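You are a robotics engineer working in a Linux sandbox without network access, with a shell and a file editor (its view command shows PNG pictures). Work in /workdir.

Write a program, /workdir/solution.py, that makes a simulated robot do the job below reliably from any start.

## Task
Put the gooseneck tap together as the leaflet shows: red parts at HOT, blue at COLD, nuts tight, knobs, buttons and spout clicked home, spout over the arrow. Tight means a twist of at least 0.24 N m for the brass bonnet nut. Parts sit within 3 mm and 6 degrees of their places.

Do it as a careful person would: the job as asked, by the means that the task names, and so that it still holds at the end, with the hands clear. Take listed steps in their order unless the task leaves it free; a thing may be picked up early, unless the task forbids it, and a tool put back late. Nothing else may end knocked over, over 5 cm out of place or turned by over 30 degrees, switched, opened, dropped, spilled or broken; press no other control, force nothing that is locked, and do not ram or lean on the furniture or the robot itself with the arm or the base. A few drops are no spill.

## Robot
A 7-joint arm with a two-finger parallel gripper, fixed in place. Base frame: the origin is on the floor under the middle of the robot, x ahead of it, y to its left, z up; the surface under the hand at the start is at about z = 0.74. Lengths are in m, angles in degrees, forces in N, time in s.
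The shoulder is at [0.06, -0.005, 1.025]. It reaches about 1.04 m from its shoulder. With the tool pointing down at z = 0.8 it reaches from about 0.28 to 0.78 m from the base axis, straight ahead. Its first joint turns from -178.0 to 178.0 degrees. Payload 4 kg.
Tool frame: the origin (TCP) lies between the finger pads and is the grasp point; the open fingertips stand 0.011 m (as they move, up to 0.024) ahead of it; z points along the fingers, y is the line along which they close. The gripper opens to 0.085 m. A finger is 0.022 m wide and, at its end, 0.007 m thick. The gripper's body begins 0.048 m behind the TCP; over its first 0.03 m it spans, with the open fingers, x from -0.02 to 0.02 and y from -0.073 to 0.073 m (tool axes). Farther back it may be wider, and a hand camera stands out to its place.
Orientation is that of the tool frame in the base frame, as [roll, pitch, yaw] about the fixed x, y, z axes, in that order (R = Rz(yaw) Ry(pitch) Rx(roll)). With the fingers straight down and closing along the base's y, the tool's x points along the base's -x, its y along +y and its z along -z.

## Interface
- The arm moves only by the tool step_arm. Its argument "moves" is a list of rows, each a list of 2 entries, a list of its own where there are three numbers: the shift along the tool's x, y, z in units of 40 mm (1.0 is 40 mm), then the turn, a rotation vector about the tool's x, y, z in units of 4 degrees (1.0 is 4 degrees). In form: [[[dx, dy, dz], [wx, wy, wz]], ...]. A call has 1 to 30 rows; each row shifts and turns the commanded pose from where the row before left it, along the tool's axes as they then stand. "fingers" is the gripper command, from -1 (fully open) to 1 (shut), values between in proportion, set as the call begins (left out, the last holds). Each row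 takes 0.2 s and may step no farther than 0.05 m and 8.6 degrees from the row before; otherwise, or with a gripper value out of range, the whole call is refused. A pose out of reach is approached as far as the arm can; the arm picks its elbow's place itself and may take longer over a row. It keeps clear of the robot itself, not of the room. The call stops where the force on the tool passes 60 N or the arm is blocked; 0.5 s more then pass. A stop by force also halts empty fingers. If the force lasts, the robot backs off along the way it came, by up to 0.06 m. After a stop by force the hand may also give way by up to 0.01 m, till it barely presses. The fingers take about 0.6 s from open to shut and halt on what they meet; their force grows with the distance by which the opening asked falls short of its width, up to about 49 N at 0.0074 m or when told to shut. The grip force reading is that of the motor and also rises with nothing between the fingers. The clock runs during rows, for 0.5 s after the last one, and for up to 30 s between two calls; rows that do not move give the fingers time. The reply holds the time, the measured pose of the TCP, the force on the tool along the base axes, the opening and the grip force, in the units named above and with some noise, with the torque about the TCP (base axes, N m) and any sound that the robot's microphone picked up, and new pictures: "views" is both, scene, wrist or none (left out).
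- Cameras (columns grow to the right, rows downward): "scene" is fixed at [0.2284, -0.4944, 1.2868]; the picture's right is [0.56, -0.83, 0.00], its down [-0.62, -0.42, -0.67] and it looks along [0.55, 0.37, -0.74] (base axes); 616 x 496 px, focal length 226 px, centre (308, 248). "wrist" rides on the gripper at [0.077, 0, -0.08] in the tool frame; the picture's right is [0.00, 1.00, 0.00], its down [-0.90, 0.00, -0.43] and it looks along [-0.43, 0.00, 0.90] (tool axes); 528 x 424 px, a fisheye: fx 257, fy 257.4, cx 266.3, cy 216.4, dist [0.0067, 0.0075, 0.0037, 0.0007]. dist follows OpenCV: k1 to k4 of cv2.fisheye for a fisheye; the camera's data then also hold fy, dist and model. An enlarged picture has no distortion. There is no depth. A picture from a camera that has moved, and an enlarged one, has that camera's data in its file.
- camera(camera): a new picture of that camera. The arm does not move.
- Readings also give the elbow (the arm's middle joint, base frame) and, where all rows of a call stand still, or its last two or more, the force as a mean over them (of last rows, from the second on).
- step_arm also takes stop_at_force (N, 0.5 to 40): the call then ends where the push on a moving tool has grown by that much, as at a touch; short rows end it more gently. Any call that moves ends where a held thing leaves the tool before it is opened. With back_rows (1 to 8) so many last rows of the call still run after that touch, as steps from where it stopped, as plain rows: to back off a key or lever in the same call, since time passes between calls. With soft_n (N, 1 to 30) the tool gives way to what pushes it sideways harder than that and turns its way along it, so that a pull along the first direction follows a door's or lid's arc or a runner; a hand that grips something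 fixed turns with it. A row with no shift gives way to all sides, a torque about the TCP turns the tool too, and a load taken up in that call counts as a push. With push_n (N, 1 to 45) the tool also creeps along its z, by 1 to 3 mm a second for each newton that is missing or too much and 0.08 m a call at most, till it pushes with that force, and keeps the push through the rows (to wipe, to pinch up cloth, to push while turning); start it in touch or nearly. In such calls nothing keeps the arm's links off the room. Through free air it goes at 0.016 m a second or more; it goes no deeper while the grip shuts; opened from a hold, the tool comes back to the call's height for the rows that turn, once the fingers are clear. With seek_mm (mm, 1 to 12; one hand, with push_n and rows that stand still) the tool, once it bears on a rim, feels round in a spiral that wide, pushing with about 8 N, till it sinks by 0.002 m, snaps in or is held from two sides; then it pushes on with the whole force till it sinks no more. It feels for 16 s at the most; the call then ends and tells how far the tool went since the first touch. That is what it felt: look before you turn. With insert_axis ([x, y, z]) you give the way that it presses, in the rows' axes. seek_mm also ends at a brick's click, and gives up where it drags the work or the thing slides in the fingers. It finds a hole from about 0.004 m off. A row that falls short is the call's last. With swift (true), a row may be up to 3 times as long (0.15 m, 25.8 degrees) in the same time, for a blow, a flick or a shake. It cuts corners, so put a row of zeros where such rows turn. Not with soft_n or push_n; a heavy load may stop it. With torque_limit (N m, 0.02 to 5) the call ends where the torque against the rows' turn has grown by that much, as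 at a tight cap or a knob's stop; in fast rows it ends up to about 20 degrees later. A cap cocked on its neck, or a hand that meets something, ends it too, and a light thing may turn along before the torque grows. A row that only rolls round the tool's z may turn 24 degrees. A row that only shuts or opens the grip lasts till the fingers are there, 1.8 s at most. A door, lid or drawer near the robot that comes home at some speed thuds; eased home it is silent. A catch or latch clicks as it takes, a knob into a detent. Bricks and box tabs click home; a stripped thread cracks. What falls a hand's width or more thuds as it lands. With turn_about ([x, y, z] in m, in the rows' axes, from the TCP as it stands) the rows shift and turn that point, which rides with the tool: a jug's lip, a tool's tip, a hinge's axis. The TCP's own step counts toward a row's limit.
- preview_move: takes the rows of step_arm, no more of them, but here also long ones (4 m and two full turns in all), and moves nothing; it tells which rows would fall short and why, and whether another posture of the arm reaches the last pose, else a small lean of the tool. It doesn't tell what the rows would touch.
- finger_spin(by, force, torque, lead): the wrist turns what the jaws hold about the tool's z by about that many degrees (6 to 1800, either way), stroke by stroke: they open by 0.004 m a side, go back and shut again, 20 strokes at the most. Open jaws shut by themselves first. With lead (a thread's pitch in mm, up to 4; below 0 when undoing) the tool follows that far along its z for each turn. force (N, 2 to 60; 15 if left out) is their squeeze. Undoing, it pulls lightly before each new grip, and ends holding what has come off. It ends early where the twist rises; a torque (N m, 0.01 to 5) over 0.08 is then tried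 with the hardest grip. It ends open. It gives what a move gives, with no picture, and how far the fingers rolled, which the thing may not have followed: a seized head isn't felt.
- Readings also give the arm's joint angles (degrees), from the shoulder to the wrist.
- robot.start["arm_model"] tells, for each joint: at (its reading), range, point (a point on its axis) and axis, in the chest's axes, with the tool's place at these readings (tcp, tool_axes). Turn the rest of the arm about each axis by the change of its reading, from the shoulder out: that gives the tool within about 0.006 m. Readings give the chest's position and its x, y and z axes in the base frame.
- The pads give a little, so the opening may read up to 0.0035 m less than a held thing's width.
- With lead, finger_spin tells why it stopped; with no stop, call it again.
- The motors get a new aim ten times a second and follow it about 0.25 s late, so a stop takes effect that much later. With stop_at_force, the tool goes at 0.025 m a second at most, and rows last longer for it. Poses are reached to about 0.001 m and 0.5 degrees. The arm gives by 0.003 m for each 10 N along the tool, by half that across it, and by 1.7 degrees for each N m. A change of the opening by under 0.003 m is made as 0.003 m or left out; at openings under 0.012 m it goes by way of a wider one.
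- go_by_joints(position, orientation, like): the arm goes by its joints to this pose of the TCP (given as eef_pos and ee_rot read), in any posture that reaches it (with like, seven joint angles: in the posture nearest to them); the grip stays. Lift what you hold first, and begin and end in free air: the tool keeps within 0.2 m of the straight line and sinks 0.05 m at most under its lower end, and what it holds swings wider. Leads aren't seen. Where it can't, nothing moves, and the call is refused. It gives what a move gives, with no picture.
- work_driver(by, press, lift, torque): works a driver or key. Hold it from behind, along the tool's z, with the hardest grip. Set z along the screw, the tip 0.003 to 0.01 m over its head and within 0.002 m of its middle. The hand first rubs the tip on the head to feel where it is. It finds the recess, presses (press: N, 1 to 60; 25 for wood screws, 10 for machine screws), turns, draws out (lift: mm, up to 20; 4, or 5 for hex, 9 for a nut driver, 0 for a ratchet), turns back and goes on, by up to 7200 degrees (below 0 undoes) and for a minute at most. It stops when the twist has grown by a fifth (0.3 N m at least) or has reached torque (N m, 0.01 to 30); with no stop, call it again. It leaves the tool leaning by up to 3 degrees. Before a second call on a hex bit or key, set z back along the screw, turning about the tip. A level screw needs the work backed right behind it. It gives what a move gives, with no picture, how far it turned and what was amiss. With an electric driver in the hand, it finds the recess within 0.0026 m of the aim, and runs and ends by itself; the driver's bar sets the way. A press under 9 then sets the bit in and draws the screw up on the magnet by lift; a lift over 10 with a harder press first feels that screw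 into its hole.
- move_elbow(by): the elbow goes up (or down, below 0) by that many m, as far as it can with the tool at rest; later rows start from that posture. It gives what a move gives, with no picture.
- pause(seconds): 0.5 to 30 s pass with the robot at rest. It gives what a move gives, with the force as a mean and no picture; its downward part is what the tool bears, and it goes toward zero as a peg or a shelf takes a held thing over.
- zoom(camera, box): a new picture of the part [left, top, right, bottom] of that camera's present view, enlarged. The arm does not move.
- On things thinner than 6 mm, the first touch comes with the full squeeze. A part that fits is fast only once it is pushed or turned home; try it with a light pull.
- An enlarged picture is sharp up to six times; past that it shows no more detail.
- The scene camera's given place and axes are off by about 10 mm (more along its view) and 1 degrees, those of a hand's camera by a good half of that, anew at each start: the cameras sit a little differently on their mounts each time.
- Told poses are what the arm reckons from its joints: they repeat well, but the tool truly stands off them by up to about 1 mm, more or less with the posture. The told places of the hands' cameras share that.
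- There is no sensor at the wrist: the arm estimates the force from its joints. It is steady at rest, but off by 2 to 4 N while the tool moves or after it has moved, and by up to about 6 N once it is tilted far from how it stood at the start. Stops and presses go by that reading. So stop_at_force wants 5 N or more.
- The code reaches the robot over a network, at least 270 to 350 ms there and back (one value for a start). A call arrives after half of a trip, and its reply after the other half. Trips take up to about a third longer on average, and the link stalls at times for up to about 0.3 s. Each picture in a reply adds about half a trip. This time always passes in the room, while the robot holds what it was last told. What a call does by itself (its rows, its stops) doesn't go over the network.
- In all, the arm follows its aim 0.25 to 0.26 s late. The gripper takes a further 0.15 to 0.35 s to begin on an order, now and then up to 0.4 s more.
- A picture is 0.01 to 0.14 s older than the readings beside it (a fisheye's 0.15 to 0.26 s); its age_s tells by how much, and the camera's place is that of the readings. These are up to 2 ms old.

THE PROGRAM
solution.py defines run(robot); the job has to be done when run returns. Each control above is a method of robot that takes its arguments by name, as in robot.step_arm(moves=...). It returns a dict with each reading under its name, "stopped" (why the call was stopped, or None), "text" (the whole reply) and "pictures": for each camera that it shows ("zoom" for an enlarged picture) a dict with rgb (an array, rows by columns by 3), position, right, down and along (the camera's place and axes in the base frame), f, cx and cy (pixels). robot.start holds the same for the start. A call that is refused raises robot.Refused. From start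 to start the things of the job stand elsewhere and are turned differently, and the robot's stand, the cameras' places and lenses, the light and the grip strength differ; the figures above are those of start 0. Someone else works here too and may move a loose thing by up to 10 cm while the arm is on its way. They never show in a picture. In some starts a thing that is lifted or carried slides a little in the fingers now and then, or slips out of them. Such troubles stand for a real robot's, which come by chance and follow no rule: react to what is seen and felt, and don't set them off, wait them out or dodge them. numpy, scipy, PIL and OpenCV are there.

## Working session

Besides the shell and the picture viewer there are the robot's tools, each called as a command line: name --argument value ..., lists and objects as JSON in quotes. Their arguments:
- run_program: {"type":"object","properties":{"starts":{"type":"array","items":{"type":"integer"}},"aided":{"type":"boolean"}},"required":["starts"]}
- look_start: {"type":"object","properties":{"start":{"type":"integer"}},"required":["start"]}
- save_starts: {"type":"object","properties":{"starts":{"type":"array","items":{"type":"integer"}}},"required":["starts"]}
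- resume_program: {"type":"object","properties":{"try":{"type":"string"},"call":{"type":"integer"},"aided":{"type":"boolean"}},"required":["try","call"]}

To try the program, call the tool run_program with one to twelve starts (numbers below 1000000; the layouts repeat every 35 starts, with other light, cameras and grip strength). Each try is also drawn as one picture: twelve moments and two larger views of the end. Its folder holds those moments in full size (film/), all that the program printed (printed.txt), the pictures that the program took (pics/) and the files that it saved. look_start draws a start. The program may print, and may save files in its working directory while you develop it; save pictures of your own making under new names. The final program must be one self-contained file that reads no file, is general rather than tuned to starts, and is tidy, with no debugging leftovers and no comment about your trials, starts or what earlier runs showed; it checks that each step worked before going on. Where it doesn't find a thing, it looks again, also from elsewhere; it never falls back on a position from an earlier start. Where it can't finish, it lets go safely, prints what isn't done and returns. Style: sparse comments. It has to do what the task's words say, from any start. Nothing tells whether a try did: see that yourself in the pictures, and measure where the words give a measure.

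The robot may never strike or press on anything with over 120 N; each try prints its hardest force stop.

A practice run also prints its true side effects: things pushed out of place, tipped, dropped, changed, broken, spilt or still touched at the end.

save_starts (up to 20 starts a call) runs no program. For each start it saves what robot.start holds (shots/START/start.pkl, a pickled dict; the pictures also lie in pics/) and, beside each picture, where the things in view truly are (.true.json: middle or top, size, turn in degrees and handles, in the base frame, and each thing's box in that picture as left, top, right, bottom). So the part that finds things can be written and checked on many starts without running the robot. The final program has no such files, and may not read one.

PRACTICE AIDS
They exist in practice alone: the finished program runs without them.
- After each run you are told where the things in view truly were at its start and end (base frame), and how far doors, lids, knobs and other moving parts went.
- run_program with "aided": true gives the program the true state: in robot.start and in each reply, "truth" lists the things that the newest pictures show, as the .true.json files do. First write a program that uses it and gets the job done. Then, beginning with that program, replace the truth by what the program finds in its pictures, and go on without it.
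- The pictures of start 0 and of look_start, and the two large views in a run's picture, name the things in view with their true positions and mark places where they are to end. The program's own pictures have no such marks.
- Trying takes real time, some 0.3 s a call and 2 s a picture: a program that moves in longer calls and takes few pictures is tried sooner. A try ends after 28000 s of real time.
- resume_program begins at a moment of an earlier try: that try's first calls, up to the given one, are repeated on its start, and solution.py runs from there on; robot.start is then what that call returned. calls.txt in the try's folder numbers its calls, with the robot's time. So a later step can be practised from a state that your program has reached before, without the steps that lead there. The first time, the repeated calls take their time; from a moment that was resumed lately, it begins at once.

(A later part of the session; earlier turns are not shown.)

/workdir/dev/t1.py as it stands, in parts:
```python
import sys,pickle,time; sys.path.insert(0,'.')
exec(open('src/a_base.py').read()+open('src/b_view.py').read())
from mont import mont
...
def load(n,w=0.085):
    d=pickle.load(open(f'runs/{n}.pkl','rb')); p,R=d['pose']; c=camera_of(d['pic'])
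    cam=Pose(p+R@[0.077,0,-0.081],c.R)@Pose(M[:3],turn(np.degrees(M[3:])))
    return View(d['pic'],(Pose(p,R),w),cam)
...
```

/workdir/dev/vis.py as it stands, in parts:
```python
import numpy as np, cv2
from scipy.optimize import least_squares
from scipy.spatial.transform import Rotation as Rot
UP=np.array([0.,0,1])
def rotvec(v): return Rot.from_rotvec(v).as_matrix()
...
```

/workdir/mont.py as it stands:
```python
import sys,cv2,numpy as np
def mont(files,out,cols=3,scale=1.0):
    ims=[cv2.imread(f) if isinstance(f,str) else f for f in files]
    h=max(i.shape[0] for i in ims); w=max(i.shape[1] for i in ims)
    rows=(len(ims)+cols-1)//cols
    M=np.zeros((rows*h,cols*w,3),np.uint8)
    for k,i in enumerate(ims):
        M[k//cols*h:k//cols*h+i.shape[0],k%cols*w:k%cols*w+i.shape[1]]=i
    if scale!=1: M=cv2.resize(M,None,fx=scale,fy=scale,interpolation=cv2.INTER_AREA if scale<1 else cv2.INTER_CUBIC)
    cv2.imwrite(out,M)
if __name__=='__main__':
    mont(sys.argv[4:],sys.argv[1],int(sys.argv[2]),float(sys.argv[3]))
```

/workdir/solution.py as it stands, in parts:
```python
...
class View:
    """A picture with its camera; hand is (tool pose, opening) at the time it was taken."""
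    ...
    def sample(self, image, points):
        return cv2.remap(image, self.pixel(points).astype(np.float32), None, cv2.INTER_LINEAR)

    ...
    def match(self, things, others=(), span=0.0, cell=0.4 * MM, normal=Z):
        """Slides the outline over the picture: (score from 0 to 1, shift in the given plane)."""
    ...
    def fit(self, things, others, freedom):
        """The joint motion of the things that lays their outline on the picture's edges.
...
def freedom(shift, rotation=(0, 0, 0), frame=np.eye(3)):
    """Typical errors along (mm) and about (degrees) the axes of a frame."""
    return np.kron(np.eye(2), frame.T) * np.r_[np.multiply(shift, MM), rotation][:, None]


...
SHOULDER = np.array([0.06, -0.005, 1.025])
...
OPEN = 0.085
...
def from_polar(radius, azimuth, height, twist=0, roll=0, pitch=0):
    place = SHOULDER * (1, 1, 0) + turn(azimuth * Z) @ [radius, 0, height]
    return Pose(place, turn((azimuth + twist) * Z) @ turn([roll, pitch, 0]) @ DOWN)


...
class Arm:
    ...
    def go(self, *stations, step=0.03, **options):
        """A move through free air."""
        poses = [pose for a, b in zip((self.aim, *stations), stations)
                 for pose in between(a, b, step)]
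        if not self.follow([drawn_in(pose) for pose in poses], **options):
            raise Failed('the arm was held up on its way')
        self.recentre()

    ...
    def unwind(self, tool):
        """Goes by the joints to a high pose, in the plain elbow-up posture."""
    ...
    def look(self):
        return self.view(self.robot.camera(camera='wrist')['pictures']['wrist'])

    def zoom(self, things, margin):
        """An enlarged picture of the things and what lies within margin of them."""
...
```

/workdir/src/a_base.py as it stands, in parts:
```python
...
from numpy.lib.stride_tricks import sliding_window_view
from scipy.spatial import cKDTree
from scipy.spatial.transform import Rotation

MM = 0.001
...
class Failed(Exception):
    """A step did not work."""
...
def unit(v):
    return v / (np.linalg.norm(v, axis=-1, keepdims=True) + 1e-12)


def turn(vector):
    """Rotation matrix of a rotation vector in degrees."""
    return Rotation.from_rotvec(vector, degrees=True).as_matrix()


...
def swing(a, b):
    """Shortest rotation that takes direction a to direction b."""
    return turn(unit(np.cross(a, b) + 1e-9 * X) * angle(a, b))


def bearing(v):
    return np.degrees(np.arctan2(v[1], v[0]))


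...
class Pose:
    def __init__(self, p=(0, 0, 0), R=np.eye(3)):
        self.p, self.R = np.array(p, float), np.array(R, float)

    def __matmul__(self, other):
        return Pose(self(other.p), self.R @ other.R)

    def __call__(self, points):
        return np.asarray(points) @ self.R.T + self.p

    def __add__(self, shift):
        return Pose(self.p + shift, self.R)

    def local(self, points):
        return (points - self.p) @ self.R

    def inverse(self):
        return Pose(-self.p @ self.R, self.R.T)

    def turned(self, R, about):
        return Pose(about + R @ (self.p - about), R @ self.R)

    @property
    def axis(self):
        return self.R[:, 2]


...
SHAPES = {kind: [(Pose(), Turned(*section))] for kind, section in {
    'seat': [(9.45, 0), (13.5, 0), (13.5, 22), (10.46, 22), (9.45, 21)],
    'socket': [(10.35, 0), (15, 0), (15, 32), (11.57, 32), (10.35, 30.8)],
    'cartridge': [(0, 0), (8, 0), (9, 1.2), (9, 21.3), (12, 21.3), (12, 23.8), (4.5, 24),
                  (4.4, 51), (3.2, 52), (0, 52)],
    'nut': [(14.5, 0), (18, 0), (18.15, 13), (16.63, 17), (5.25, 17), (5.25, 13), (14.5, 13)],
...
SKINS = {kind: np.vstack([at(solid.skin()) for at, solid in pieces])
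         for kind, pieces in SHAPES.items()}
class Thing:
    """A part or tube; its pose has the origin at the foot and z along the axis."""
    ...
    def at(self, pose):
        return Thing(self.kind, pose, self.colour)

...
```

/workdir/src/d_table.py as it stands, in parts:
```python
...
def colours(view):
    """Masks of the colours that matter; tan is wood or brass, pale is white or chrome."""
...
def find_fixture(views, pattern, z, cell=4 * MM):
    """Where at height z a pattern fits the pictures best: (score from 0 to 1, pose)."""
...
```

```bash
cd /workdir && cat runs/017_start0/calls.txt | cut -c1-200; cat runs/017_start0/pics/006_wrist.json; echo; cat dev/e11.py; cat dev/lib1.py; python3 - <<'E'
import pickle
d=pickle.load(open('shots/0/start.pkl','rb'))
for k,v in d.items():
    if k not in('pictures','arm_model'): print(k,repr(v)[:300])
print(d['arm_model'])
E
```

```text
1 1.3 s step_arm
2 11.0 s go_by_joints
3 12.2 s step_arm
4 13.6 s step_arm
5 13.9 s camera
6 17.4 s step_arm
7 17.7 s camera
8 23.3 s step_arm
9 23.6 s camera
{"position": [0.4598, -0.0056, 1.1774], "right": [0.0034, -1.0, -0.0024], "down": [-0.9991, -0.0034, -0.0416], "along": [0.0416, 0.0025, -0.9991], "f": 257.0, "cx": 266.3, "cy": 216.4, "fy": 257.4, "dist": [0.0067, 0.0075, 0.0037, 0.0007], "model": "fisheye", "age_s": 0.258}
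def run(robot):
    a=Arm(robot)
    def jump(P,R,like):
        r=a.note(robot.go_by_joints(position=list(P),orientation=eul(R),like=like)); a.p,a.R=np.array(P,float),R
    def side(name,C,hd,z=0.815,half=0.035,lean=60):
        C=np.array(C); u=Rz(hd)@[1,0,0]
        a.go(C*[1,1,0]+[0,0,0.97],down(hd,40))
        a.go(C*[1,1,0]+[0,0,z+0.05]+0.0*u,down(hd,25),hold=2); a.zoom(C,half,name+'_1')
        a.go(C*[1,1,0]+[0,0,z],down(hd,lean),hold=2); a.zoom(C,half,name+'_0')
        a.go(C*[1,1,0]+[0,0,0.97],down(hd,40))
    jump([0.5,0.1,1.0],down(-80,40),[25,30,0,80,60,60,60])
    side('cart',[0.474,0.106,0.766],-80)
    side('nut',[0.57,0.182,0.748],-70,half=0.025)
    side('seat',[0.61,-0.148,0.805],-70,z=0.86,half=0.025)
    side('tube',[0.61,-0.25,0.81],-60,z=0.87,half=0.027)
    side('collar',[0.739,-0.243,0.756],-90)
    side('button',[0.51,-0.015,0.747],-40-15,half=0.018)
    side('knob',[0.433,-0.608,0.755],-110)
    a.go([0.62,-0.42,0.97],down(-80,50)); a.go([0.67,-0.47,0.86],down(-90,65),hold=2,views='wrist')
    a.zoom([0.667,-0.55,0.84],0.11,'spout_0'); a.zoom([0.72,-0.55,0.78],0.03,'spout_1'); a.zoom([0.61,-0.55,0.84],0.03,'spout_2')
    a.go([0.5,-0.3,1.05],down(-80,30))
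    jump([0.5,-0.2,1.0],down(180),[20,20,0,80,0,80,0])
    cam=robot.start['pictures']['scene']
    for name,C,w,h in (('cart',[0.474,0.106],0.009,0.027),('nut',[0.57,0.182],0.036,0.003),('button',[0.51,-0.015],0.024,0.007),('knob',[0.433,-0.608],0.046,0.008),('collar',[0.739,-0.243],0.05,0.003)):
        G=np.array([C[0],C[1],0.74+h+tip(w)])
        a.go(G*[1,1,0]+[0,0,0.97],down(180),fingers=1-2*(w+0.02)/0.085); a.go(G+[0,0,0.03],hold=1); a.go(G,step=0.01,hold=2); a.grip(0)
        a.go(G*[1,1,0]+[0,0,0.97])
        P=cam['position']+0.22*np.array([0.72,0.35,-0.6])
        a.go([0.5,-0.3,1.1])
        for k,(hd,ln) in enumerate(((-130,60),(-130,85))):
            a.go(P,Rz(hd)@Ry(-ln)@Rz(180-hd)@down(0)@np.eye(3),hold=2); a.zoom(P+a.R[:,2]*0.03,0.04,f'{name}_u{k}','scene')
        a.go([0.5,-0.3,1.1],down(180)); a.go(G*[1,1,0]+[0,0,0.97]); a.go(G+[0,0,0.01]); a.go(G,step=0.005,hold=1); a.grip(w+0.02); a.go(G*[1,1,0]+[0,0,0.97])
MOUNT=np.array([0.00364,0.00056,-0.00429,0.0114,-0.0032,0.0024])
Z=[[0,0,0],[0,0,0]]
SEAT=np.array([[0.6096,-0.148,0.814],[0.6097,-0.2496,0.824],[0.6098,-0.3511,0.814]])
def tip(w): return 0.011+np.sqrt(0.05715**2-(w/2-0.0054)**2)-0.0435
_go=Arm.go
def go2(s,*a,**k):
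    k.setdefault('sync',False); return _go(s,*a,**k)
Arm.go=go2
def meas(a,C,R,name,span=0.004):
    C=np.array(C,float)
    pic=a.zoom(C,max(R)+span+0.006,name); p,Rt=pose_of(a.r)
    v=View(pic); v.p0=p+Rt@[0.077,0,-0.081]; v.remount(MOUNT)
    c,sc=ring_search(v,C,R,span)
    E=[ring_edges(v,c,r,0.0006) for r in R]
    f=lambda q:np.concatenate([np.linalg.norm(v.on_plane(e,q)-q,axis=1)-r for e,r in zip(E,R)])*1e3
    s=least_squares(f,c,loss='soft_l1',f_scale=0.05,x_scale=1e-3)
    print('meas',name,c,round(sc,2),s.x,np.median(abs(s.fun)).round(3)); return s.x
def brief(r):
    return ' '.join(f"{k}={r.get(n)}" for k,n in (('t','clock'),('p','eef_pos'),('r','ee_rot'),('F','wrist_force'),('T','wrist_torque'),('w','opening'),('g','gripper_force'),('st','stopped'))).replace(', ',',')
def extra(r):
    return ' ## '.join(l for l in r['text'].split('\n') if l.split(':')[0] not in KEYS and not l.startswith('joints allow'))
def tr(a,*names):
    r=a.robot.camera(camera='scene')
    for t in r.get('truth') or []:
        if any(n in t['name'] for n in names): print('   TRUE',t['name'],t['centre'],'yaw',t['yaw'],'tilt',t['tilt'],t['foot_top_z'])

_ex=extra
def extra(r): return _ex(r)[:150]
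_br=brief
def brief(r): return _br(r)[:190]
stopped None
text 'clock: 0.0\neef_pos: [0.45, -0.0948, 1.0986]\nee_rot: [180.0, -0.1, -180.0]\nwrist_force: [0.0, 0.0, 0.0]\nwrist_torque: [0.0, 0.0, 0.0]\nopening: 0.0851\ngripper_force: 0.1\njoint angles: [-0.4, 12.1, 17.4, 83.4, -3.5, 85.1, -162.3]\nelbow: [0.15, -0.006, 1.4358]\nchest position: [0.0, 0.0001, 1.0
clock 0.0
eef_pos [0.45, -0.0948, 1.0986]
ee_rot [180.0, -0.1, -180.0]
wrist_force [0.0, 0.0, 0.0]
wrist_torque [0.0, 0.0, 0.0]
opening 0.0851
gripper_force 0.1
joint angles [-0.4, 12.1, 17.4, 83.4, -3.5, 85.1, -162.3]
elbow [0.15, -0.006, 1.4358]
chest position [0.0, 0.0001, 1.025]
chest axes [[1.0, 0.0004, 0.0], [-0.0004, 1.0, 0.0], [0.0, 0.0, 1.0]]
{'at': [-0.36, 12.11, 17.36, 83.39, -3.55, 85.13, -162.31], 'range': [[-175.0, 175.0], [-126.0, 126.0], [-175.0, 175.0], [2.0, 145.0], [-175.0, 175.0], [-117.0, 117.0], [-175.0, 175.0]], 'point': [[0.06, 0.0, -0.1284], [0.06, -0.0054, 0.0], [0.1041, -0.012, 0.2057], [0.1501, -0.0062, 0.411], [0.3498, -0.0632, 0.3926], [0.4504, -0.095, 0.3835], [0.4502, -0.0949, 0.216]], 'axis': [[0.0, 0.0, 1.0], [0.0063, 1.0, 0.0], [-0.2098, 0.0013, -0.9778], [0.2977, 0.9526, -0.0626], [-0.9493, 0.3024, 0.0863], [0.3034, 0.9529, -0.001], [0.0017, 0.0005, 1.0]], 'slides': [False, False, False, False, False, False, False], 'tcp': [0.45, -0.095, 0.074], 'tool_axes': [[-1.0, -0.0005, 0.0017], [-0.0005, 1.0, -0.0005], [-0.0017, -0.0005, -1.0]]}
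```

```bash
cd /workdir && python3 mont.py tmp/a.png 2 1.5 runs/017_start0/pics/006_wrist.png runs/017_start4/pics/009_wrist.png runs/017_start7/pics/006_wrist.png runs/017_start19/pics/006_wrist.png && echo ok
```

```text
ok
```

View /workdir/tmp/a.png

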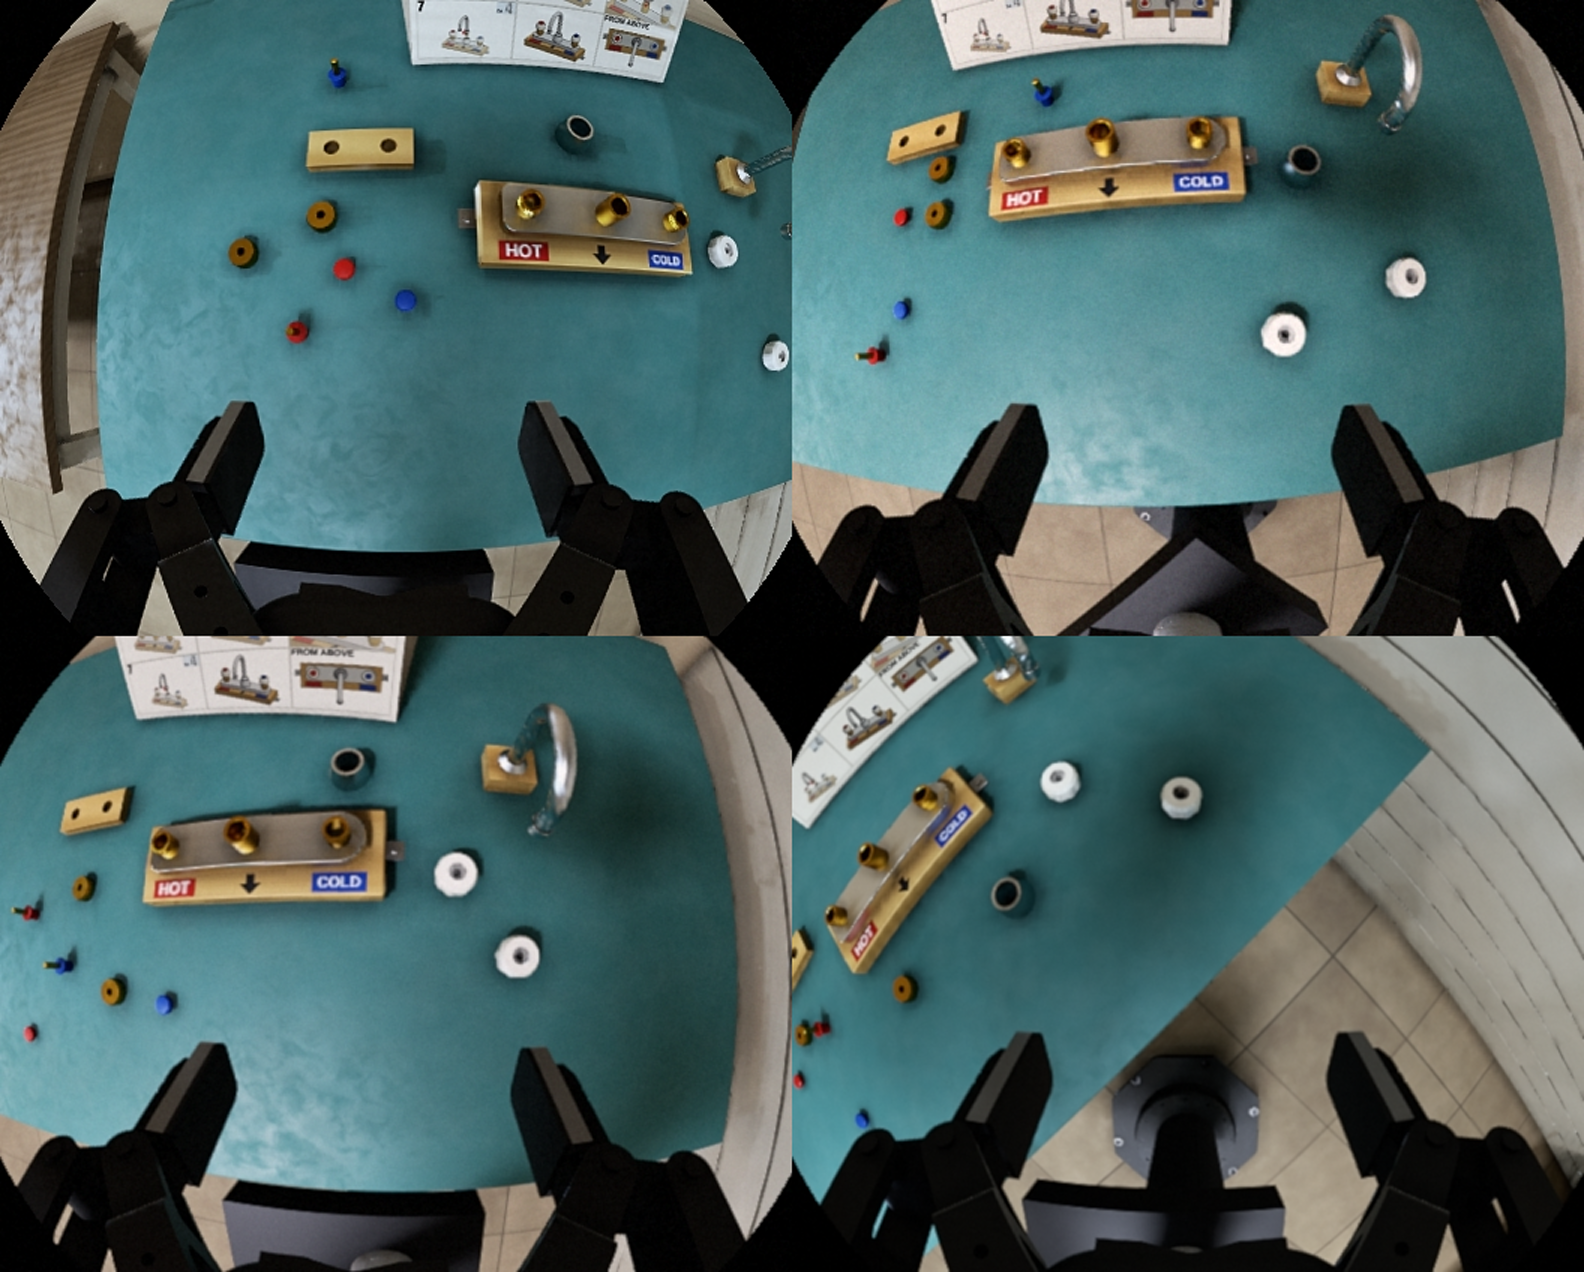

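```bash
cd /workdir && python3 - <<'E'
s=open('src/a_base.py').read()
s=s.replace("from scipy.spatial import cKDTree\n","from scipy.optimize import least_squares\nfrom scipy.spatial import ConvexHull\n")
s=s.replace('''    @property
    def middle(self):
        return self.pose(Z * self.height / 2)
''','''    def __str__(self):
        return f'{self.colour} {self.kind}' if self.colour else self.kind

    @property
    def middle(self):
        return self.pose(Z * self.height / 2)

    @property
    def top(self):
        return self.pose(Z * self.height)
''')
open('src/a_base.py','w').write(s)
E
cat > src/e_scene.py <<'E'


# ---------------------------------------------------------------- what stands where

TABLE = 0.74
PLATE = 52 * MM
SPACING = 101.5 * MM
SIDES = ('red', 'blue')
KINDS = dict(red=('cartridge', 'button'), blue=('cartridge', 'button'), tan=('nut',),
             other=('knob', 'collar'))
SURE = 0.5


def block(pose, *ranges):
    """Points on the faces of a box, given by its three ranges in mm."""
    ticks = [np.linspace(a, b, int((b - a) / 7) + 2) for a, b in ranges]
    points = np.stack(np.meshgrid(*ticks), -1).reshape(-1, 3)
    return pose(points[(points[..., None] == np.array(ranges)).any((1, 2))] * MM)


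def resting(kind):
    """The poses in which a part can rest over the origin, the upright one first."""
    if kind == 'spout':
        downs = [np.array([0.0, side, 0.06]) for side in (-1, 1)]
    else:
        corners = SHAPES[kind][0][1].corners
        hull = ConvexHull(np.vstack([corners, corners * (-1, 1)]))
        lengths = np.linalg.norm(np.diff(hull.points[hull.simplices], axis=1)[:, 0], axis=1)
        downs = [-Z, Z] + [np.array([r, 0, h]) for r, h, _ in hull.equations[lengths > 6 * MM]
                           if r > 0.8]
    poses = []
    for down in downs:
        R = swing(down, -Z)
        skin = SKINS[kind] @ R.T
        low, high = skin.min(0), skin.max(0)
        poses += [Pose(-(low + high) / 2 * (1, 1, 0) - low * Z, R).turned(turn(yaw * Z), 0 * Z)
                  for yaw in range(0, 360, 360 if abs(down[2]) == 1 else 12)]
    return poses


def locate(view, things, others=(), span=6 * MM, loose=freedom((2, 2, 0))):
    """How well the things are seen near their supposed place, and how they are off it."""
    shift = view.match(things, others, span)[1]
    motion = view.fit([thing.at(thing.pose + shift) for thing in things], others, loose)
    motion = motion @ Pose(shift)
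    return view.match([thing.at(motion @ thing.pose) for thing in things], others)[0], motion


def lookout(azimuth):
    return from_polar(0.42, azimuth, 1.10, pitch=-25)


class Scene:
    """The body with what is fitted on it, the fixtures round it and the loose parts."""

    def __init__(self, arm):
        self.arm = arm
        self.table = TABLE
        self.body = None
        self.stacks, self.loose, self.fixtures = {}, [], []

    def things(self, but=None):
        return [thing for things in (*self.stacks.values(), self.loose) for thing in things
                if thing is not but]

    def obstacles(self, but=None):
        return np.vstack(self.fixtures + [thing.skin() for thing in self.things(but)])

    @staticmethod
    def tubes(body):
        return [Thing(kind, body @ Pose(Y * SPACING * side))
                for kind, side in (('seat', -1), ('socket', 0), ('seat', 1))]

    def survey(self):
        arm = self.arm
        first = [View(picture, (arm.tool, arm.opening))
                 for picture in arm.robot.start['pictures'].values()]
        guess = max((find_fixture([view], BOARD, TABLE + 0.03, 6 * MM) for view in first),
                    key=lambda found: found[0])[1]
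        ahead = bearing(guess.p - SHOULDER)
        arm.go(Pose(arm.tool.p * (1, 1, 0) + 1.1 * Z, arm.tool.R), opening=OPEN)
        arm.unwind(lookout(ahead))
        views = []
        for offset in (-28, 28, 0):
            arm.go(lookout(ahead + offset))
            views.append(arm.look())
        score, board = find_fixture(views, BOARD, TABLE + 0.03)
        if score < 0.6:
            raise Failed('the tap body was not found')
        self.calibrate(board + Z * (PLATE - 0.03))
        for view in views:
            view.camera = view.hand[0] @ arm.mount
        self.read_labels(views[-1])
        self.find_fixtures(views)

    def calibrate(self, body):
        """Finds the body's place and the camera's seat on the hand from views of the tubes."""
        arm, sightings = self.arm, []
        given, rough = arm.mount, body

        def model(v):
            return (given @ Pose(v[:3] * 5 * MM, turn(v[3:6] * 0.7)),
                    Pose(rough.p + v[6:9] * (0.03, 0.03, 0.002), turn(v[9] * 5 * Z) @ rough.R))

        def misfit(v):
            mount, body = model(v)
            tubes = self.tubes(body)
            seen = [((tool @ mount).local(tubes[i].top), ray) for tool, i, ray in sightings]
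            return np.concatenate([v, *[np.cross(a, b) / (0.3 * MM) for a, b in seen]])

        for twist, roll in ((None, None), (-70, 0), (0, -20), (0, 20), (70, 0)):
            if twist is not None:
                R = from_polar(0, bearing(body.p - SHOULDER), 0, twist, roll).R
                arm.go(Pose(body.p + 0.032 * Z - 0.15 * R[:, 2], R))
            view = arm.zoom(self.tubes(body), 25 * MM)
            shift = view.match(self.tubes(body), span=25 * MM, cell=MM)[1]
            for i, tube in enumerate(self.tubes(body + shift)):
                score, motion = locate(view, [tube], span=8 * MM)
                trace('tube', i, score, motion(tube.top))
                if score > 0.4:
                    sightings.append((arm.tool, i, unit(view.camera.local(motion(tube.top)))))
            fitted = least_squares(misfit, np.zeros(10), loss='soft_l1', f_scale=2)
            arm.mount, body = model(fitted.x)
        if len(sightings) < 9:
            raise Failed('the tubes of the body were not made out')
        trace('calibrated', fitted.x[:6] * np.repeat([5, 0.7], 3), body.p, bearing(body.R[:, 0]), 'rms', 0.3 * np.sqrt(np.mean(fitted.fun[10:] ** 2) * 3))
        self.body, self.table = body, body.p[2] - PLATE

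    def read_labels(self, view):
        """HOT is printed on red and COLD on blue."""
        masks = colours(view)
        left, socket, right = self.tubes(self.body)
        redness = [view.sample(masks['red'] - masks['blue'],
                               block(seat.pose, (36, 52), (-25, 25), (-22, -22))[None]).mean()
                   for seat in (left, right)]
        trace('labels', redness)
        if redness[0] * redness[1] >= 0:
            raise Failed('HOT and COLD could not be told apart')
        hot, cold = (left, right) if redness[0] > 0 else (right, left)
        self.stacks = {'red': [hot], 'blue': [cold], None: [socket]}

    def find_fixtures(self, views):
        body = self.body + Z * -PLATE
        self.fixtures = [block(body, (-40, 60), (-150, 150), (0, 30)),
                         block(body, (-28, 28), (-130, 130), (30, 52)),
                         block(body, (-5, 25), (-172, 172), (0, 4))]
        score, rack = find_fixture(views, RACK, self.table + 0.02)
        trace('rack', score, rack.p, bearing(rack.R[:, 0]))
        if score > 0.6:
            self.fixtures.append(block(rack, (-28, 28), (-68, 68), (-20, 0)))
        score, stand = find_fixture(views, STAND, self.table + 0.03)
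        trace('stand', score, stand.p, bearing(stand.R[:, 0]))
        self.stand = stand
        self.fixtures.append(block(stand, (-28, 28), (-28, 28), (-30, 0)))
        score, leaflet = find_fixture(views, LEAFLET, self.table)
        trace('leaflet', score, leaflet.p, bearing(leaflet.R[:, 0]))
        if score > 0.6:
            self.fixtures.append(block(leaflet @ Pose(R=turn(-19 * Y)),
                                       (-7, 0), (-215, 215), (0, 290)))
E
cat > dev/hook.py <<'E'


# ================= DEV ONLY
import pickle as _pickle, traceback as _tb, time as _time
np.set_printoptions(precision=4, suppress=True, linewidth=200)
_LOG = []
_TRUTH = {}
def _fmt(a):
    if isinstance(a, (float, np.floating)): return f'{a:.3g}' if abs(a) < 1 else f'{a:.1f}'
    if isinstance(a, (list, tuple)): return '[' + ' '.join(_fmt(x) for x in a) + ']'
    return str(a)
def trace(*a):
    line = f'[{len(_LOG)}] ' + ' '.join(_fmt(x) for x in a)
    if 'REPLAY' in globals(): print(line)
    else:
        with open('trace.txt', 'a') as f: f.write(line + '\n')
class _Spy:
    def __init__(s, robot):
        s.r = robot; s.start = robot.start; s.Refused = robot.Refused; s.keep(robot.start)
        s.first = s.strip(robot.start)
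    def keep(s, r):
        if r.get('truth'): _TRUTH['now'] = r['truth']
    def strip(s, r):
        r = dict(r)
        if r.get('pictures'):
            r['pictures'] = {k: {**p, 'rgb': cv2.imencode('.png', p['rgb'], [cv2.IMWRITE_PNG_COMPRESSION, 1])[1]} for k, p in r['pictures'].items()}
        return r
    def __getattr__(s, name):
        def call(**k):
            try: r = getattr(s.r, name)(**k)
            except s.r.Refused as e:
                _LOG.append((name, k, str(e))); trace('REFUSED', name, str(e)[:200]); raise
            s.keep(r); _LOG.append((name, k, s.strip(r) if 'REPLAY' not in globals() else None))
            if r.get('stopped'): trace('   stopped:', r['stopped'][:90], r.get('eef_pos'), r.get('wrist_force'))
            for l in r['text'].splitlines():
                if l.startswith('heard') or 'out of reach' in l: trace('   ', l[:150])
            return r
        return call
_run = run
def run(robot):
    spy = _Spy(robot); t = _time.process_time()
    try: _run(spy)
    except Exception:
        if 'REPLAY' in globals(): raise
        print(_tb.format_exc()[-700:]); trace(_tb.format_exc())
    finally:
        if 'REPLAY' not in globals():
            trace('cpu', _time.process_time() - t)
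            _pickle.dump((spy.first, _LOG), open('log.pkl', 'wb'))
E
cat > build.py <<'E'
import sys,glob,re
src=''.join(open(f).read() for f in sorted(glob.glob('src/[a-z]_*.py')))
if 'final' in sys.argv:
    src=''.join(l for l in src.splitlines(True) if not l.lstrip().startswith('trace('))
else:
    for f in sys.argv[1:]: src+='\n\n'+open(f).read()
    src+=open('dev/hook.py').read()
compile(src,'solution.py','exec')
open('solution.py','w').write(src); print(len(src.splitlines()),'lines')
E
cat > dev/s2.py <<'E'
def run(robot):
    arm=Arm(robot); scene=Scene(arm); scene.survey()
    ahead=bearing(scene.body.p-SHOULDER)
    for off in (0,-28,28):
        arm.go(lookout(ahead+off)); v=arm.look()
        for t in _TRUTH['now']:
            c=np.array(t['centre']); b=bearing(c-SHOULDER)-ahead
            if min((0,-28,28),key=lambda o:abs(o-b))!=off: continue
            if 'spout' in t['name'] and 'collar' not in t['name']:
                arm.zoom([Thing('spout',Pose(scene.stand.p-0.026*Z,scene.body.R))],0.02)
            else: arm.zoom([Thing('collar',Pose(c*(1,1,0)+0.74*Z))],0.025)
    print(arm.reply['joint angles'])
E
python3 build.py dev/s2.py
```

```text
826 lines
```

run_program --starts '[0,1,2,3,4,5,6,7,8,9,10,19]' --aided true

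```text
start 0: the program ran to its end; ended at 68 s after 34 calls; force stops 0; side effects: none; picture: runs/018_start0/film.png
truly, at the start (base frame, m): red cartridge middle [0.474, 0.106, 0.766], turned 160.0 degrees; blue cartridge middle [0.816, 0.075, 0.766], turned -67.0 degrees; chrome spout collar middle [0.739, -0.243, 0.756], turned 83.0 degrees; brass bonnet nut middle [0.57, 0.182, 0.748], turned -159.0 degrees; brass bonnet nut middle [0.611, 0.084, 0.748], turned 141.0 degrees; white tap knob middle [0.59, -0.483, 0.755], turned -81.0 degrees; white tap knob middle [0.433, -0.608, 0.755], turned 152.0 degrees; red index button middle [0.546, 0.055, 0.747], turned 90.0 degrees; blue index button middle [0.51, -0.015, 0.747], turned -134.0 degrees; gooseneck spout middle [0.667, -0.55, 0.835], turned -90.0 degrees
truly, at the end (base frame, m): red cartridge middle [0.474, 0.106, 0.766], turned 160.0 degrees; blue cartridge middle [0.816, 0.075, 0.766], turned -67.0 degrees; chrome spout collar middle [0.739, -0.243, 0.756], turned 83.0 degrees; brass bonnet nut middle [0.57, 0.182, 0.748], turned -159.0 degrees; brass bonnet nut middle [0.611, 0.084, 0.748], turned 141.0 degrees; white tap knob middle [0.59, -0.483, 0.755], turned -81.0 degrees; white tap knob middle [0.433, -0.608, 0.755], turned 152.0 degrees; red index button middle [0.546, 0.055, 0.747], turned 90.0 degrees; blue index button middle [0.51, -0.015, 0.747], turned -134.0 degrees; gooseneck spout middle [0.667, -0.55, 0.835], turned -90.0 degrees
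[-26.5, -2.1, -27.8, 103.8, -2.6, 52.9, 3.6]

start 1: the program ran to its end; ended at 68 s after 34 calls; force stops 0; side effects: none; picture: runs/018_start1/film.png
truly, at the start (base frame, m): red cartridge middle [0.757, 0.04, 0.766], turned 12.0 degrees; blue cartridge middle [0.765, 0.286, 0.766], turned -121.0 degrees; chrome spout collar middle [0.713, -0.076, 0.756], turned -90.0 degrees; brass bonnet nut middle [0.562, 0.145, 0.748], turned -125.0 degrees; brass bonnet nut middle [0.691, 0.031, 0.748], turned -59.0 degrees; white tap knob middle [0.415, -0.194, 0.755], turned 29.0 degrees; white tap knob middle [0.605, -0.497, 0.755], turned -80.0 degrees; red index button middle [0.505, 0.263, 0.747], turned 143.0 degrees; blue index button middle [0.472, 0.081, 0.747], turned -78.0 degrees; gooseneck spout middle [0.666, -0.4, 0.835], turned -90.0 degrees
truly, at the end (base frame, m): red cartridge middle [0.757, 0.04, 0.766], turned 12.0 degrees; blue cartridge middle [0.765, 0.286, 0.766], turned -121.0 degrees; chrome spout collar middle [0.713, -0.076, 0.756], turned -90.0 degrees; brass bonnet nut middle [0.562, 0.145, 0.748], turned -125.0 degrees; brass bonnet nut middle [0.691, 0.031, 0.748], turned -59.0 degrees; white tap knob middle [0.415, -0.194, 0.755], turned 29.0 degrees; white tap knob middle [0.605, -0.497, 0.755], turned -80.0 degrees; red index button middle [0.505, 0.263, 0.747], turned 143.0 degrees; blue index button middle [0.472, 0.081, 0.747], turned -78.0 degrees; gooseneck spout middle [0.666, -0.4, 0.835], turned -90.0 degrees
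[-44.2, -2.6, -57.8, 103.1, -4.8, 53.7, 6.2]

start 2: the program ran to its end; ended at 69 s after 34 calls; force stops 0; side effects: none; picture: runs/018_start2/film.png
truly, at the start (base frame, m): red cartridge middle [0.741, 0.115, 0.766], turned 146.0 degrees; blue cartridge middle [0.461, 0.252, 0.766], turned -30.0 degrees; chrome spout collar middle [0.683, 0.036, 0.756], turned 173.0 degrees; brass bonnet nut middle [0.808, 0.302, 0.748], turned -44.0 degrees; brass bonnet nut middle [0.475, 0.177, 0.748], turned 155.0 degrees; white tap knob middle [0.417, -0.234, 0.755], turned -81.0 degrees; white tap knob middle [0.446, -0.394, 0.755], turned -68.0 degrees; red index button middle [0.616, 0.25, 0.747], turned 85.0 degrees; blue index button middle [0.56, 0.233, 0.747], turned 157.0 degrees; gooseneck spout middle [0.666, -0.35, 0.835], turned -90.0 degrees
truly, at the end (base frame, m): red cartridge middle [0.741, 0.115, 0.766], turned 146.0 degrees; blue cartridge middle [0.461, 0.252, 0.766], turned -30.0 degrees; chrome spout collar middle [0.683, 0.036, 0.756], turned 173.0 degrees; brass bonnet nut middle [0.808, 0.302, 0.748], turned -44.0 degrees; brass bonnet nut middle [0.475, 0.177, 0.748], turned 155.0 degrees; white tap knob middle [0.417, -0.234, 0.755], turned -81.0 degrees; white tap knob middle [0.446, -0.394, 0.755], turned -68.0 degrees; red index button middle [0.616, 0.25, 0.747], turned 85.0 degrees; blue index button middle [0.56, 0.233, 0.747], turned 157.0 degrees; gooseneck spout middle [0.666, -0.35, 0.835], turned -90.0 degrees
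[-4.8, -2.2, -25.9, 103.9, -2.0, 53.1, 2.8]

start 3: the program ran to its end; ended at 70 s after 34 calls; force stops 0; side effects: none; picture: runs/018_start3/film.png
truly, at the start (base frame, m): red cartridge middle [0.713, 0.201, 0.766], turned 63.0 degrees; blue cartridge middle [0.796, 0.163, 0.766], turned 85.0 degrees; chrome spout collar middle [0.761, 0.039, 0.756], turned -18.0 degrees; brass bonnet nut middle [0.533, 0.444, 0.748], turned 108.0 degrees; brass bonnet nut middle [0.555, 0.352, 0.748], turned -123.0 degrees; white tap knob middle [0.44, -0.151, 0.755], turned 115.0 degrees; white tap knob middle [0.633, -0.304, 0.755], turned -51.0 degrees; red index button middle [0.477, 0.405, 0.747], turned 165.0 degrees; blue index button middle [0.437, 0.2, 0.747], turned -138.0 degrees; gooseneck spout middle [0.666, -0.15, 0.835], turned -90.0 degrees
truly, at the end (base frame, m): red cartridge middle [0.713, 0.201, 0.766], turned 63.0 degrees; blue cartridge middle [0.796, 0.163, 0.766], turned 85.0 degrees; chrome spout collar middle [0.761, 0.039, 0.756], turned -18.0 degrees; brass bonnet nut middle [0.533, 0.444, 0.748], turned 108.0 degrees; brass bonnet nut middle [0.555, 0.352, 0.748], turned -123.0 degrees; white tap knob middle [0.44, -0.151, 0.755], turned 115.0 degrees; white tap knob middle [0.633, -0.304, 0.755], turned -51.0 degrees; red index button middle [0.477, 0.405, 0.747], turned 165.0 degrees; blue index button middle [0.437, 0.2, 0.747], turned -138.0 degrees; gooseneck spout middle [0.666, -0.15, 0.835], turned -90.0 degrees
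[11.4, -2.6, -29.5, 104.1, -2.9, 53.1, 3.7]

start 4: the program ran to its end; ended at 68 s after 34 calls; force stops 0; side effects: none; picture: runs/018_start4/film.png
truly, at the start (base frame, m): red cartridge middle [0.63, 0.008, 0.766], turned 33.0 degrees; blue cartridge middle [0.681, -0.407, 0.766], turned 128.0 degrees; chrome spout collar middle [0.368, -0.539, 0.756], turned -161.0 degrees; brass bonnet nut middle [0.733, -0.241, 0.748], turned 110.0 degrees; brass bonnet nut middle [0.683, -0.196, 0.748], turned 12.0 degrees; white tap knob middle [0.257, -0.373, 0.755], turned 52.0 degrees; white tap knob middle [0.186, -0.527, 0.755], turned -98.0 degrees; red index button middle [0.738, -0.153, 0.747], turned -168.0 degrees; blue index button middle [0.639, -0.068, 0.747], turned 85.0 degrees; gooseneck spout middle [0.365, -0.648, 0.835], turned -135.0 degrees
truly, at the end (base frame, m): red cartridge middle [0.63, 0.008, 0.766], turned 33.0 degrees; blue cartridge middle [0.681, -0.407, 0.766], turned 128.0 degrees; chrome spout collar middle [0.368, -0.539, 0.756], turned -161.0 degrees; brass bonnet nut middle [0.733, -0.241, 0.748], turned 110.0 degrees; brass bonnet nut middle [0.683, -0.196, 0.748], turned 12.0 degrees; white tap knob middle [0.257, -0.373, 0.755], turned 52.0 degrees; white tap knob middle [0.186, -0.527, 0.755], turned -98.0 degrees; red index button middle [0.738, -0.153, 0.747], turned -168.0 degrees; blue index button middle [0.639, -0.068, 0.747], turned 85.0 degrees; gooseneck spout middle [0.365, -0.648, 0.835], turned -135.0 degrees
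[-37.3, -1.8, -24.1, 103.7, -1.2, 52.9, 2.0]

start 5: the program ran to its end; ended at 70 s after 34 calls; force stops 0; side effects: none; picture: runs/018_start5/film.png
truly, at the start (base frame, m): red cartridge middle [0.838, 0.208, 0.766], turned 88.0 degrees; blue cartridge middle [0.491, -0.056, 0.766], turned 0.0 degrees; chrome spout collar middle [0.436, -0.205, 0.756], turned 18.0 degrees; brass bonnet nut middle [0.653, 0.308, 0.748], turned -105.0 degrees; brass bonnet nut middle [0.463, 0.056, 0.748], turned -110.0 degrees; white tap knob middle [0.321, -0.325, 0.755], turned 146.0 degrees; white tap knob middle [0.529, -0.478, 0.755], turned 157.0 degrees; red index button middle [0.556, 0.149, 0.747], turned -134.0 degrees; blue index button middle [0.638, 0.106, 0.747], turned -74.0 degrees; gooseneck spout middle [0.666, -0.45, 0.835], turned -90.0 degrees
truly, at the end (base frame, m): red cartridge middle [0.838, 0.208, 0.766], turned 88.0 degrees; blue cartridge middle [0.491, -0.056, 0.766], turned 0.0 degrees; chrome spout collar middle [0.436, -0.205, 0.756], turned 18.0 degrees; brass bonnet nut middle [0.653, 0.308, 0.748], turned -105.0 degrees; brass bonnet nut middle [0.463, 0.056, 0.748], turned -110.0 degrees; white tap knob middle [0.321, -0.325, 0.755], turned 146.0 degrees; white tap knob middle [0.529, -0.478, 0.755], turned 157.0 degrees; red index button middle [0.556, 0.149, 0.747], turned -134.0 degrees; blue index button middle [0.638, 0.106, 0.747], turned -74.0 degrees; gooseneck spout middle [0.666, -0.45, 0.835], turned -90.0 degrees
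[-25.6, -2.1, -35.8, 103.5, -2.8, 53.4, 4.0]

start 6: the program ran to its end; ended at 71 s after 34 calls; force stops 0; side effects: none; picture: runs/018_start6/film.png
truly, at the start (base frame, m): red cartridge middle [0.735, 0.19, 0.766], turned -28.0 degrees; blue cartridge middle [0.324, 0.25, 0.766], turned -123.0 degrees; chrome spout collar middle [0.75, -0.141, 0.756], turned -8.0 degrees; brass bonnet nut middle [0.536, 0.35, 0.748], turned 111.0 degrees; brass bonnet nut middle [0.653, 0.273, 0.748], turned 142.0 degrees; white tap knob middle [0.514, -0.151, 0.755], turned -96.0 degrees; white tap knob middle [0.56, -0.338, 0.755], turned 11.0 degrees; red index button middle [0.466, 0.399, 0.747], turned -77.0 degrees; blue index button middle [0.416, 0.224, 0.747], turned -110.0 degrees; gooseneck spout middle [0.666, -0.25, 0.835], turned -90.0 degrees
truly, at the end (base frame, m): red cartridge middle [0.735, 0.19, 0.766], turned -28.0 degrees; blue cartridge middle [0.324, 0.25, 0.766], turned -123.0 degrees; chrome spout collar middle [0.75, -0.141, 0.756], turned -8.0 degrees; brass bonnet nut middle [0.536, 0.35, 0.748], turned 111.0 degrees; brass bonnet nut middle [0.653, 0.273, 0.748], turned 142.0 degrees; white tap knob middle [0.514, -0.151, 0.755], turned -96.0 degrees; white tap knob middle [0.56, -0.338, 0.755], turned 11.0 degrees; red index button middle [0.466, 0.399, 0.747], turned -77.0 degrees; blue index button middle [0.416, 0.224, 0.747], turned -110.0 degrees; gooseneck spout middle [0.666, -0.25, 0.835], turned -90.0 degrees
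[-3.2, -2.4, -33.9, 104.0, -2.8, 53.0, 3.7]

start 7: the program ran to its end; ended at 71 s after 34 calls; force stops 0; side effects: none; picture: runs/018_start7/film.png
truly, at the start (base frame, m): red cartridge middle [0.55, 0.556, 0.766], turned 77.0 degrees; blue cartridge middle [0.47, 0.461, 0.766], turned -171.0 degrees; chrome spout collar middle [0.714, 0.047, 0.756], turned 47.0 degrees; brass bonnet nut middle [0.438, 0.361, 0.748], turned 9.0 degrees; brass bonnet nut middle [0.581, 0.436, 0.748], turned -11.0 degrees; white tap knob middle [0.578, -0.079, 0.755], turned 5.0 degrees; white tap knob middle [0.488, -0.148, 0.755], turned 147.0 degrees; red index button middle [0.364, 0.558, 0.747], turned -5.0 degrees; blue index button middle [0.425, 0.273, 0.747], turned -53.0 degrees; gooseneck spout middle [0.666, -0.15, 0.835], turned -90.0 degrees; leaflet middle [0.925, 0.182, 0.873], turned -99.0 degrees
truly, at the end (base frame, m): red cartridge middle [0.55, 0.556, 0.766], turned 77.0 degrees; blue cartridge middle [0.47, 0.461, 0.766], turned -171.0 degrees; chrome spout collar middle [0.714, 0.047, 0.756], turned 47.0 degrees; brass bonnet nut middle [0.438, 0.361, 0.748], turned 9.0 degrees; brass bonnet nut middle [0.581, 0.436, 0.748], turned -11.0 degrees; white tap knob middle [0.578, -0.079, 0.755], turned 5.0 degrees; white tap knob middle [0.488, -0.148, 0.755], turned 147.0 degrees; red index button middle [0.364, 0.558, 0.747], turned -5.0 degrees; blue index button middle [0.425, 0.273, 0.747], turned -53.0 degrees; gooseneck spout middle [0.666, -0.15, 0.835], turned -90.0 degrees
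[-15.6, -3.2, -54.4, 103.7, -5.3, 53.3, 6.7]

start 8: the program ran to its end; ended at 66 s after 34 calls; force stops 0; side effects: none; picture: runs/018_start8/film.png
truly, at the start (base frame, m): red cartridge middle [0.491, 0.221, 0.766], turned -147.0 degrees; blue cartridge middle [0.786, -0.174, 0.766], turned 33.0 degrees; chrome spout collar middle [0.518, -0.244, 0.756], turned 103.0 degrees; brass bonnet nut middle [0.806, 0.082, 0.748], turned -172.0 degrees; brass bonnet nut middle [0.555, 0.089, 0.748], turned -97.0 degrees; white tap knob middle [0.382, -0.291, 0.755], turned -131.0 degrees; white tap knob middle [0.534, -0.461, 0.755], turned -169.0 degrees; red index button middle [0.513, 0.172, 0.747], turned -25.0 degrees; blue index button middle [0.467, 0.079, 0.747], turned 4.0 degrees; gooseneck spout middle [0.716, -0.4, 0.835], turned -90.0 degrees
truly, at the end (base frame, m): red cartridge middle [0.491, 0.221, 0.766], turned -147.0 degrees; blue cartridge middle [0.786, -0.174, 0.766], turned 33.0 degrees; chrome spout collar middle [0.518, -0.244, 0.756], turned 103.0 degrees; brass bonnet nut middle [0.806, 0.082, 0.748], turned -172.0 degrees; brass bonnet nut middle [0.555, 0.089, 0.748], turned -97.0 degrees; white tap knob middle [0.382, -0.291, 0.755], turned -131.0 degrees; white tap knob middle [0.534, -0.461, 0.755], turned -169.0 degrees; red index button middle [0.513, 0.172, 0.747], turned -25.0 degrees; blue index button middle [0.467, 0.079, 0.747], turned 4.0 degrees; gooseneck spout middle [0.716, -0.4, 0.835], turned -90.0 degrees
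[-29.2, -2.2, -44.5, 103.4, -3.6, 53.3, 4.8]

start 9: the program ran to its end; ended at 70 s after 34 calls; force stops 0; side effects: none; picture: runs/018_start9/film.png
truly, at the start (base frame, m): red cartridge middle [0.618, 0.492, 0.766], turned 9.0 degrees; blue cartridge middle [0.73, 0.115, 0.766], turned 147.0 degrees; chrome spout collar middle [0.732, -0.043, 0.756], turned -94.0 degrees; brass bonnet nut middle [0.785, 0.434, 0.748], turned 6.0 degrees; brass bonnet nut middle [0.601, 0.388, 0.748], turned 77.0 degrees; white tap knob middle [0.475, -0.008, 0.755], turned 76.0 degrees; white tap knob middle [0.556, -0.048, 0.755], turned -107.0 degrees; red index button middle [0.463, 0.403, 0.747], turned 180.0 degrees; blue index button middle [0.547, 0.388, 0.747], turned -44.0 degrees; gooseneck spout middle [0.666, -0.15, 0.835], turned -90.0 degrees
truly, at the end (base frame, m): red cartridge middle [0.618, 0.492, 0.766], turned 9.0 degrees; blue cartridge middle [0.73, 0.115, 0.766], turned 147.0 degrees; chrome spout collar middle [0.732, -0.043, 0.756], turned -94.0 degrees; brass bonnet nut middle [0.785, 0.434, 0.748], turned 6.0 degrees; brass bonnet nut middle [0.601, 0.388, 0.748], turned 77.0 degrees; white tap knob middle [0.475, -0.008, 0.755], turned 76.0 degrees; white tap knob middle [0.556, -0.048, 0.755], turned -107.0 degrees; red index button middle [0.463, 0.403, 0.747], turned 180.0 degrees; blue index button middle [0.547, 0.388, 0.747], turned -44.0 degrees; gooseneck spout middle [0.666, -0.15, 0.835], turned -90.0 degrees
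[7.0, -2.4, -34.0, 103.9, -2.9, 53.3, 3.7]

start 10: the program ran to its end; ended at 69 s after 34 calls; force stops 0; side effects: none; picture: runs/018_start10/film.png
truly, at the start (base frame, m): red cartridge middle [0.557, 0.312, 0.766], turned -10.0 degrees; blue cartridge middle [0.691, -0.05, 0.766], turned -163.0 degrees; chrome spout collar middle [0.626, -0.578, 0.756], turned -156.0 degrees; brass bonnet nut middle [0.52, 0.129, 0.748], turned -154.0 degrees; brass bonnet nut middle [0.624, 0.044, 0.748], turned -34.0 degrees; white tap knob middle [0.47, -0.349, 0.755], turned 134.0 degrees; white tap knob middle [0.499, -0.489, 0.755], turned -103.0 degrees; red index button middle [0.583, 0.116, 0.747], turned 37.0 degrees; blue index button middle [0.443, 0.01, 0.747], turned 145.0 degrees; gooseneck spout middle [0.666, -0.45, 0.835], turned -90.0 degrees
truly, at the end (base frame, m): red cartridge middle [0.557, 0.312, 0.766], turned -10.0 degrees; blue cartridge middle [0.691, -0.05, 0.766], turned -163.0 degrees; chrome spout collar middle [0.626, -0.578, 0.756], turned -156.0 degrees; brass bonnet nut middle [0.52, 0.129, 0.748], turned -154.0 degrees; brass bonnet nut middle [0.624, 0.044, 0.748], turned -34.0 degrees; white tap knob middle [0.47, -0.349, 0.755], turned 134.0 degrees; white tap knob middle [0.499, -0.489, 0.755], turned -103.0 degrees; red index button middle [0.583, 0.116, 0.747], turned 37.0 degrees; blue index button middle [0.443, 0.01, 0.747], turned 145.0 degrees; gooseneck spout middle [0.666, -0.45, 0.835], turned -90.0 degrees
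[-18.1, -2.0, -28.6, 103.6, -2.5, 53.4, 3.8]

start 19: the program ran to its end; ended at 69 s after 34 calls; force stops 0; side effects: none; picture: runs/018_start19/film.png
truly, at the start (base frame, m): red cartridge middle [0.374, 0.562, 0.766], turned -64.0 degrees; blue cartridge middle [0.399, 0.751, 0.766], turned -27.0 degrees; chrome spout collar middle [0.554, 0.202, 0.756], turned 74.0 degrees; brass bonnet nut middle [0.357, 0.626, 0.748], turned -72.0 degrees; brass bonnet nut middle [0.441, 0.37, 0.748], turned -9.0 degrees; white tap knob middle [0.699, 0.152, 0.755], turned -72.0 degrees; white tap knob middle [0.668, 0.002, 0.755], turned 130.0 degrees; blue index button middle [0.238, 0.487, 0.747], turned 85.0 degrees; gooseneck spout middle [0.86, 0.224, 0.835], turned -45.0 degrees
truly, at the end (base frame, m): red cartridge middle [0.374, 0.562, 0.766], turned -64.0 degrees; blue cartridge middle [0.399, 0.751, 0.766], turned -27.0 degrees; chrome spout collar middle [0.554, 0.202, 0.756], turned 74.0 degrees; brass bonnet nut middle [0.357, 0.626, 0.748], turned -72.0 degrees; brass bonnet nut middle [0.441, 0.37, 0.748], turned -9.0 degrees; white tap knob middle [0.699, 0.152, 0.755], turned -72.0 degrees; white tap knob middle [0.668, 0.002, 0.755], turned 130.0 degrees; red index button middle [0.275, 0.657, 0.747], turned 65.0 degrees; blue index button middle [0.238, 0.487, 0.747], turned 85.0 degrees; gooseneck spout middle [0.86, 0.224, 0.835], turned -45.0 degrees
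[31.9, -2.4, -29.9, 103.9, -2.4, 53.4, 2.7]
```

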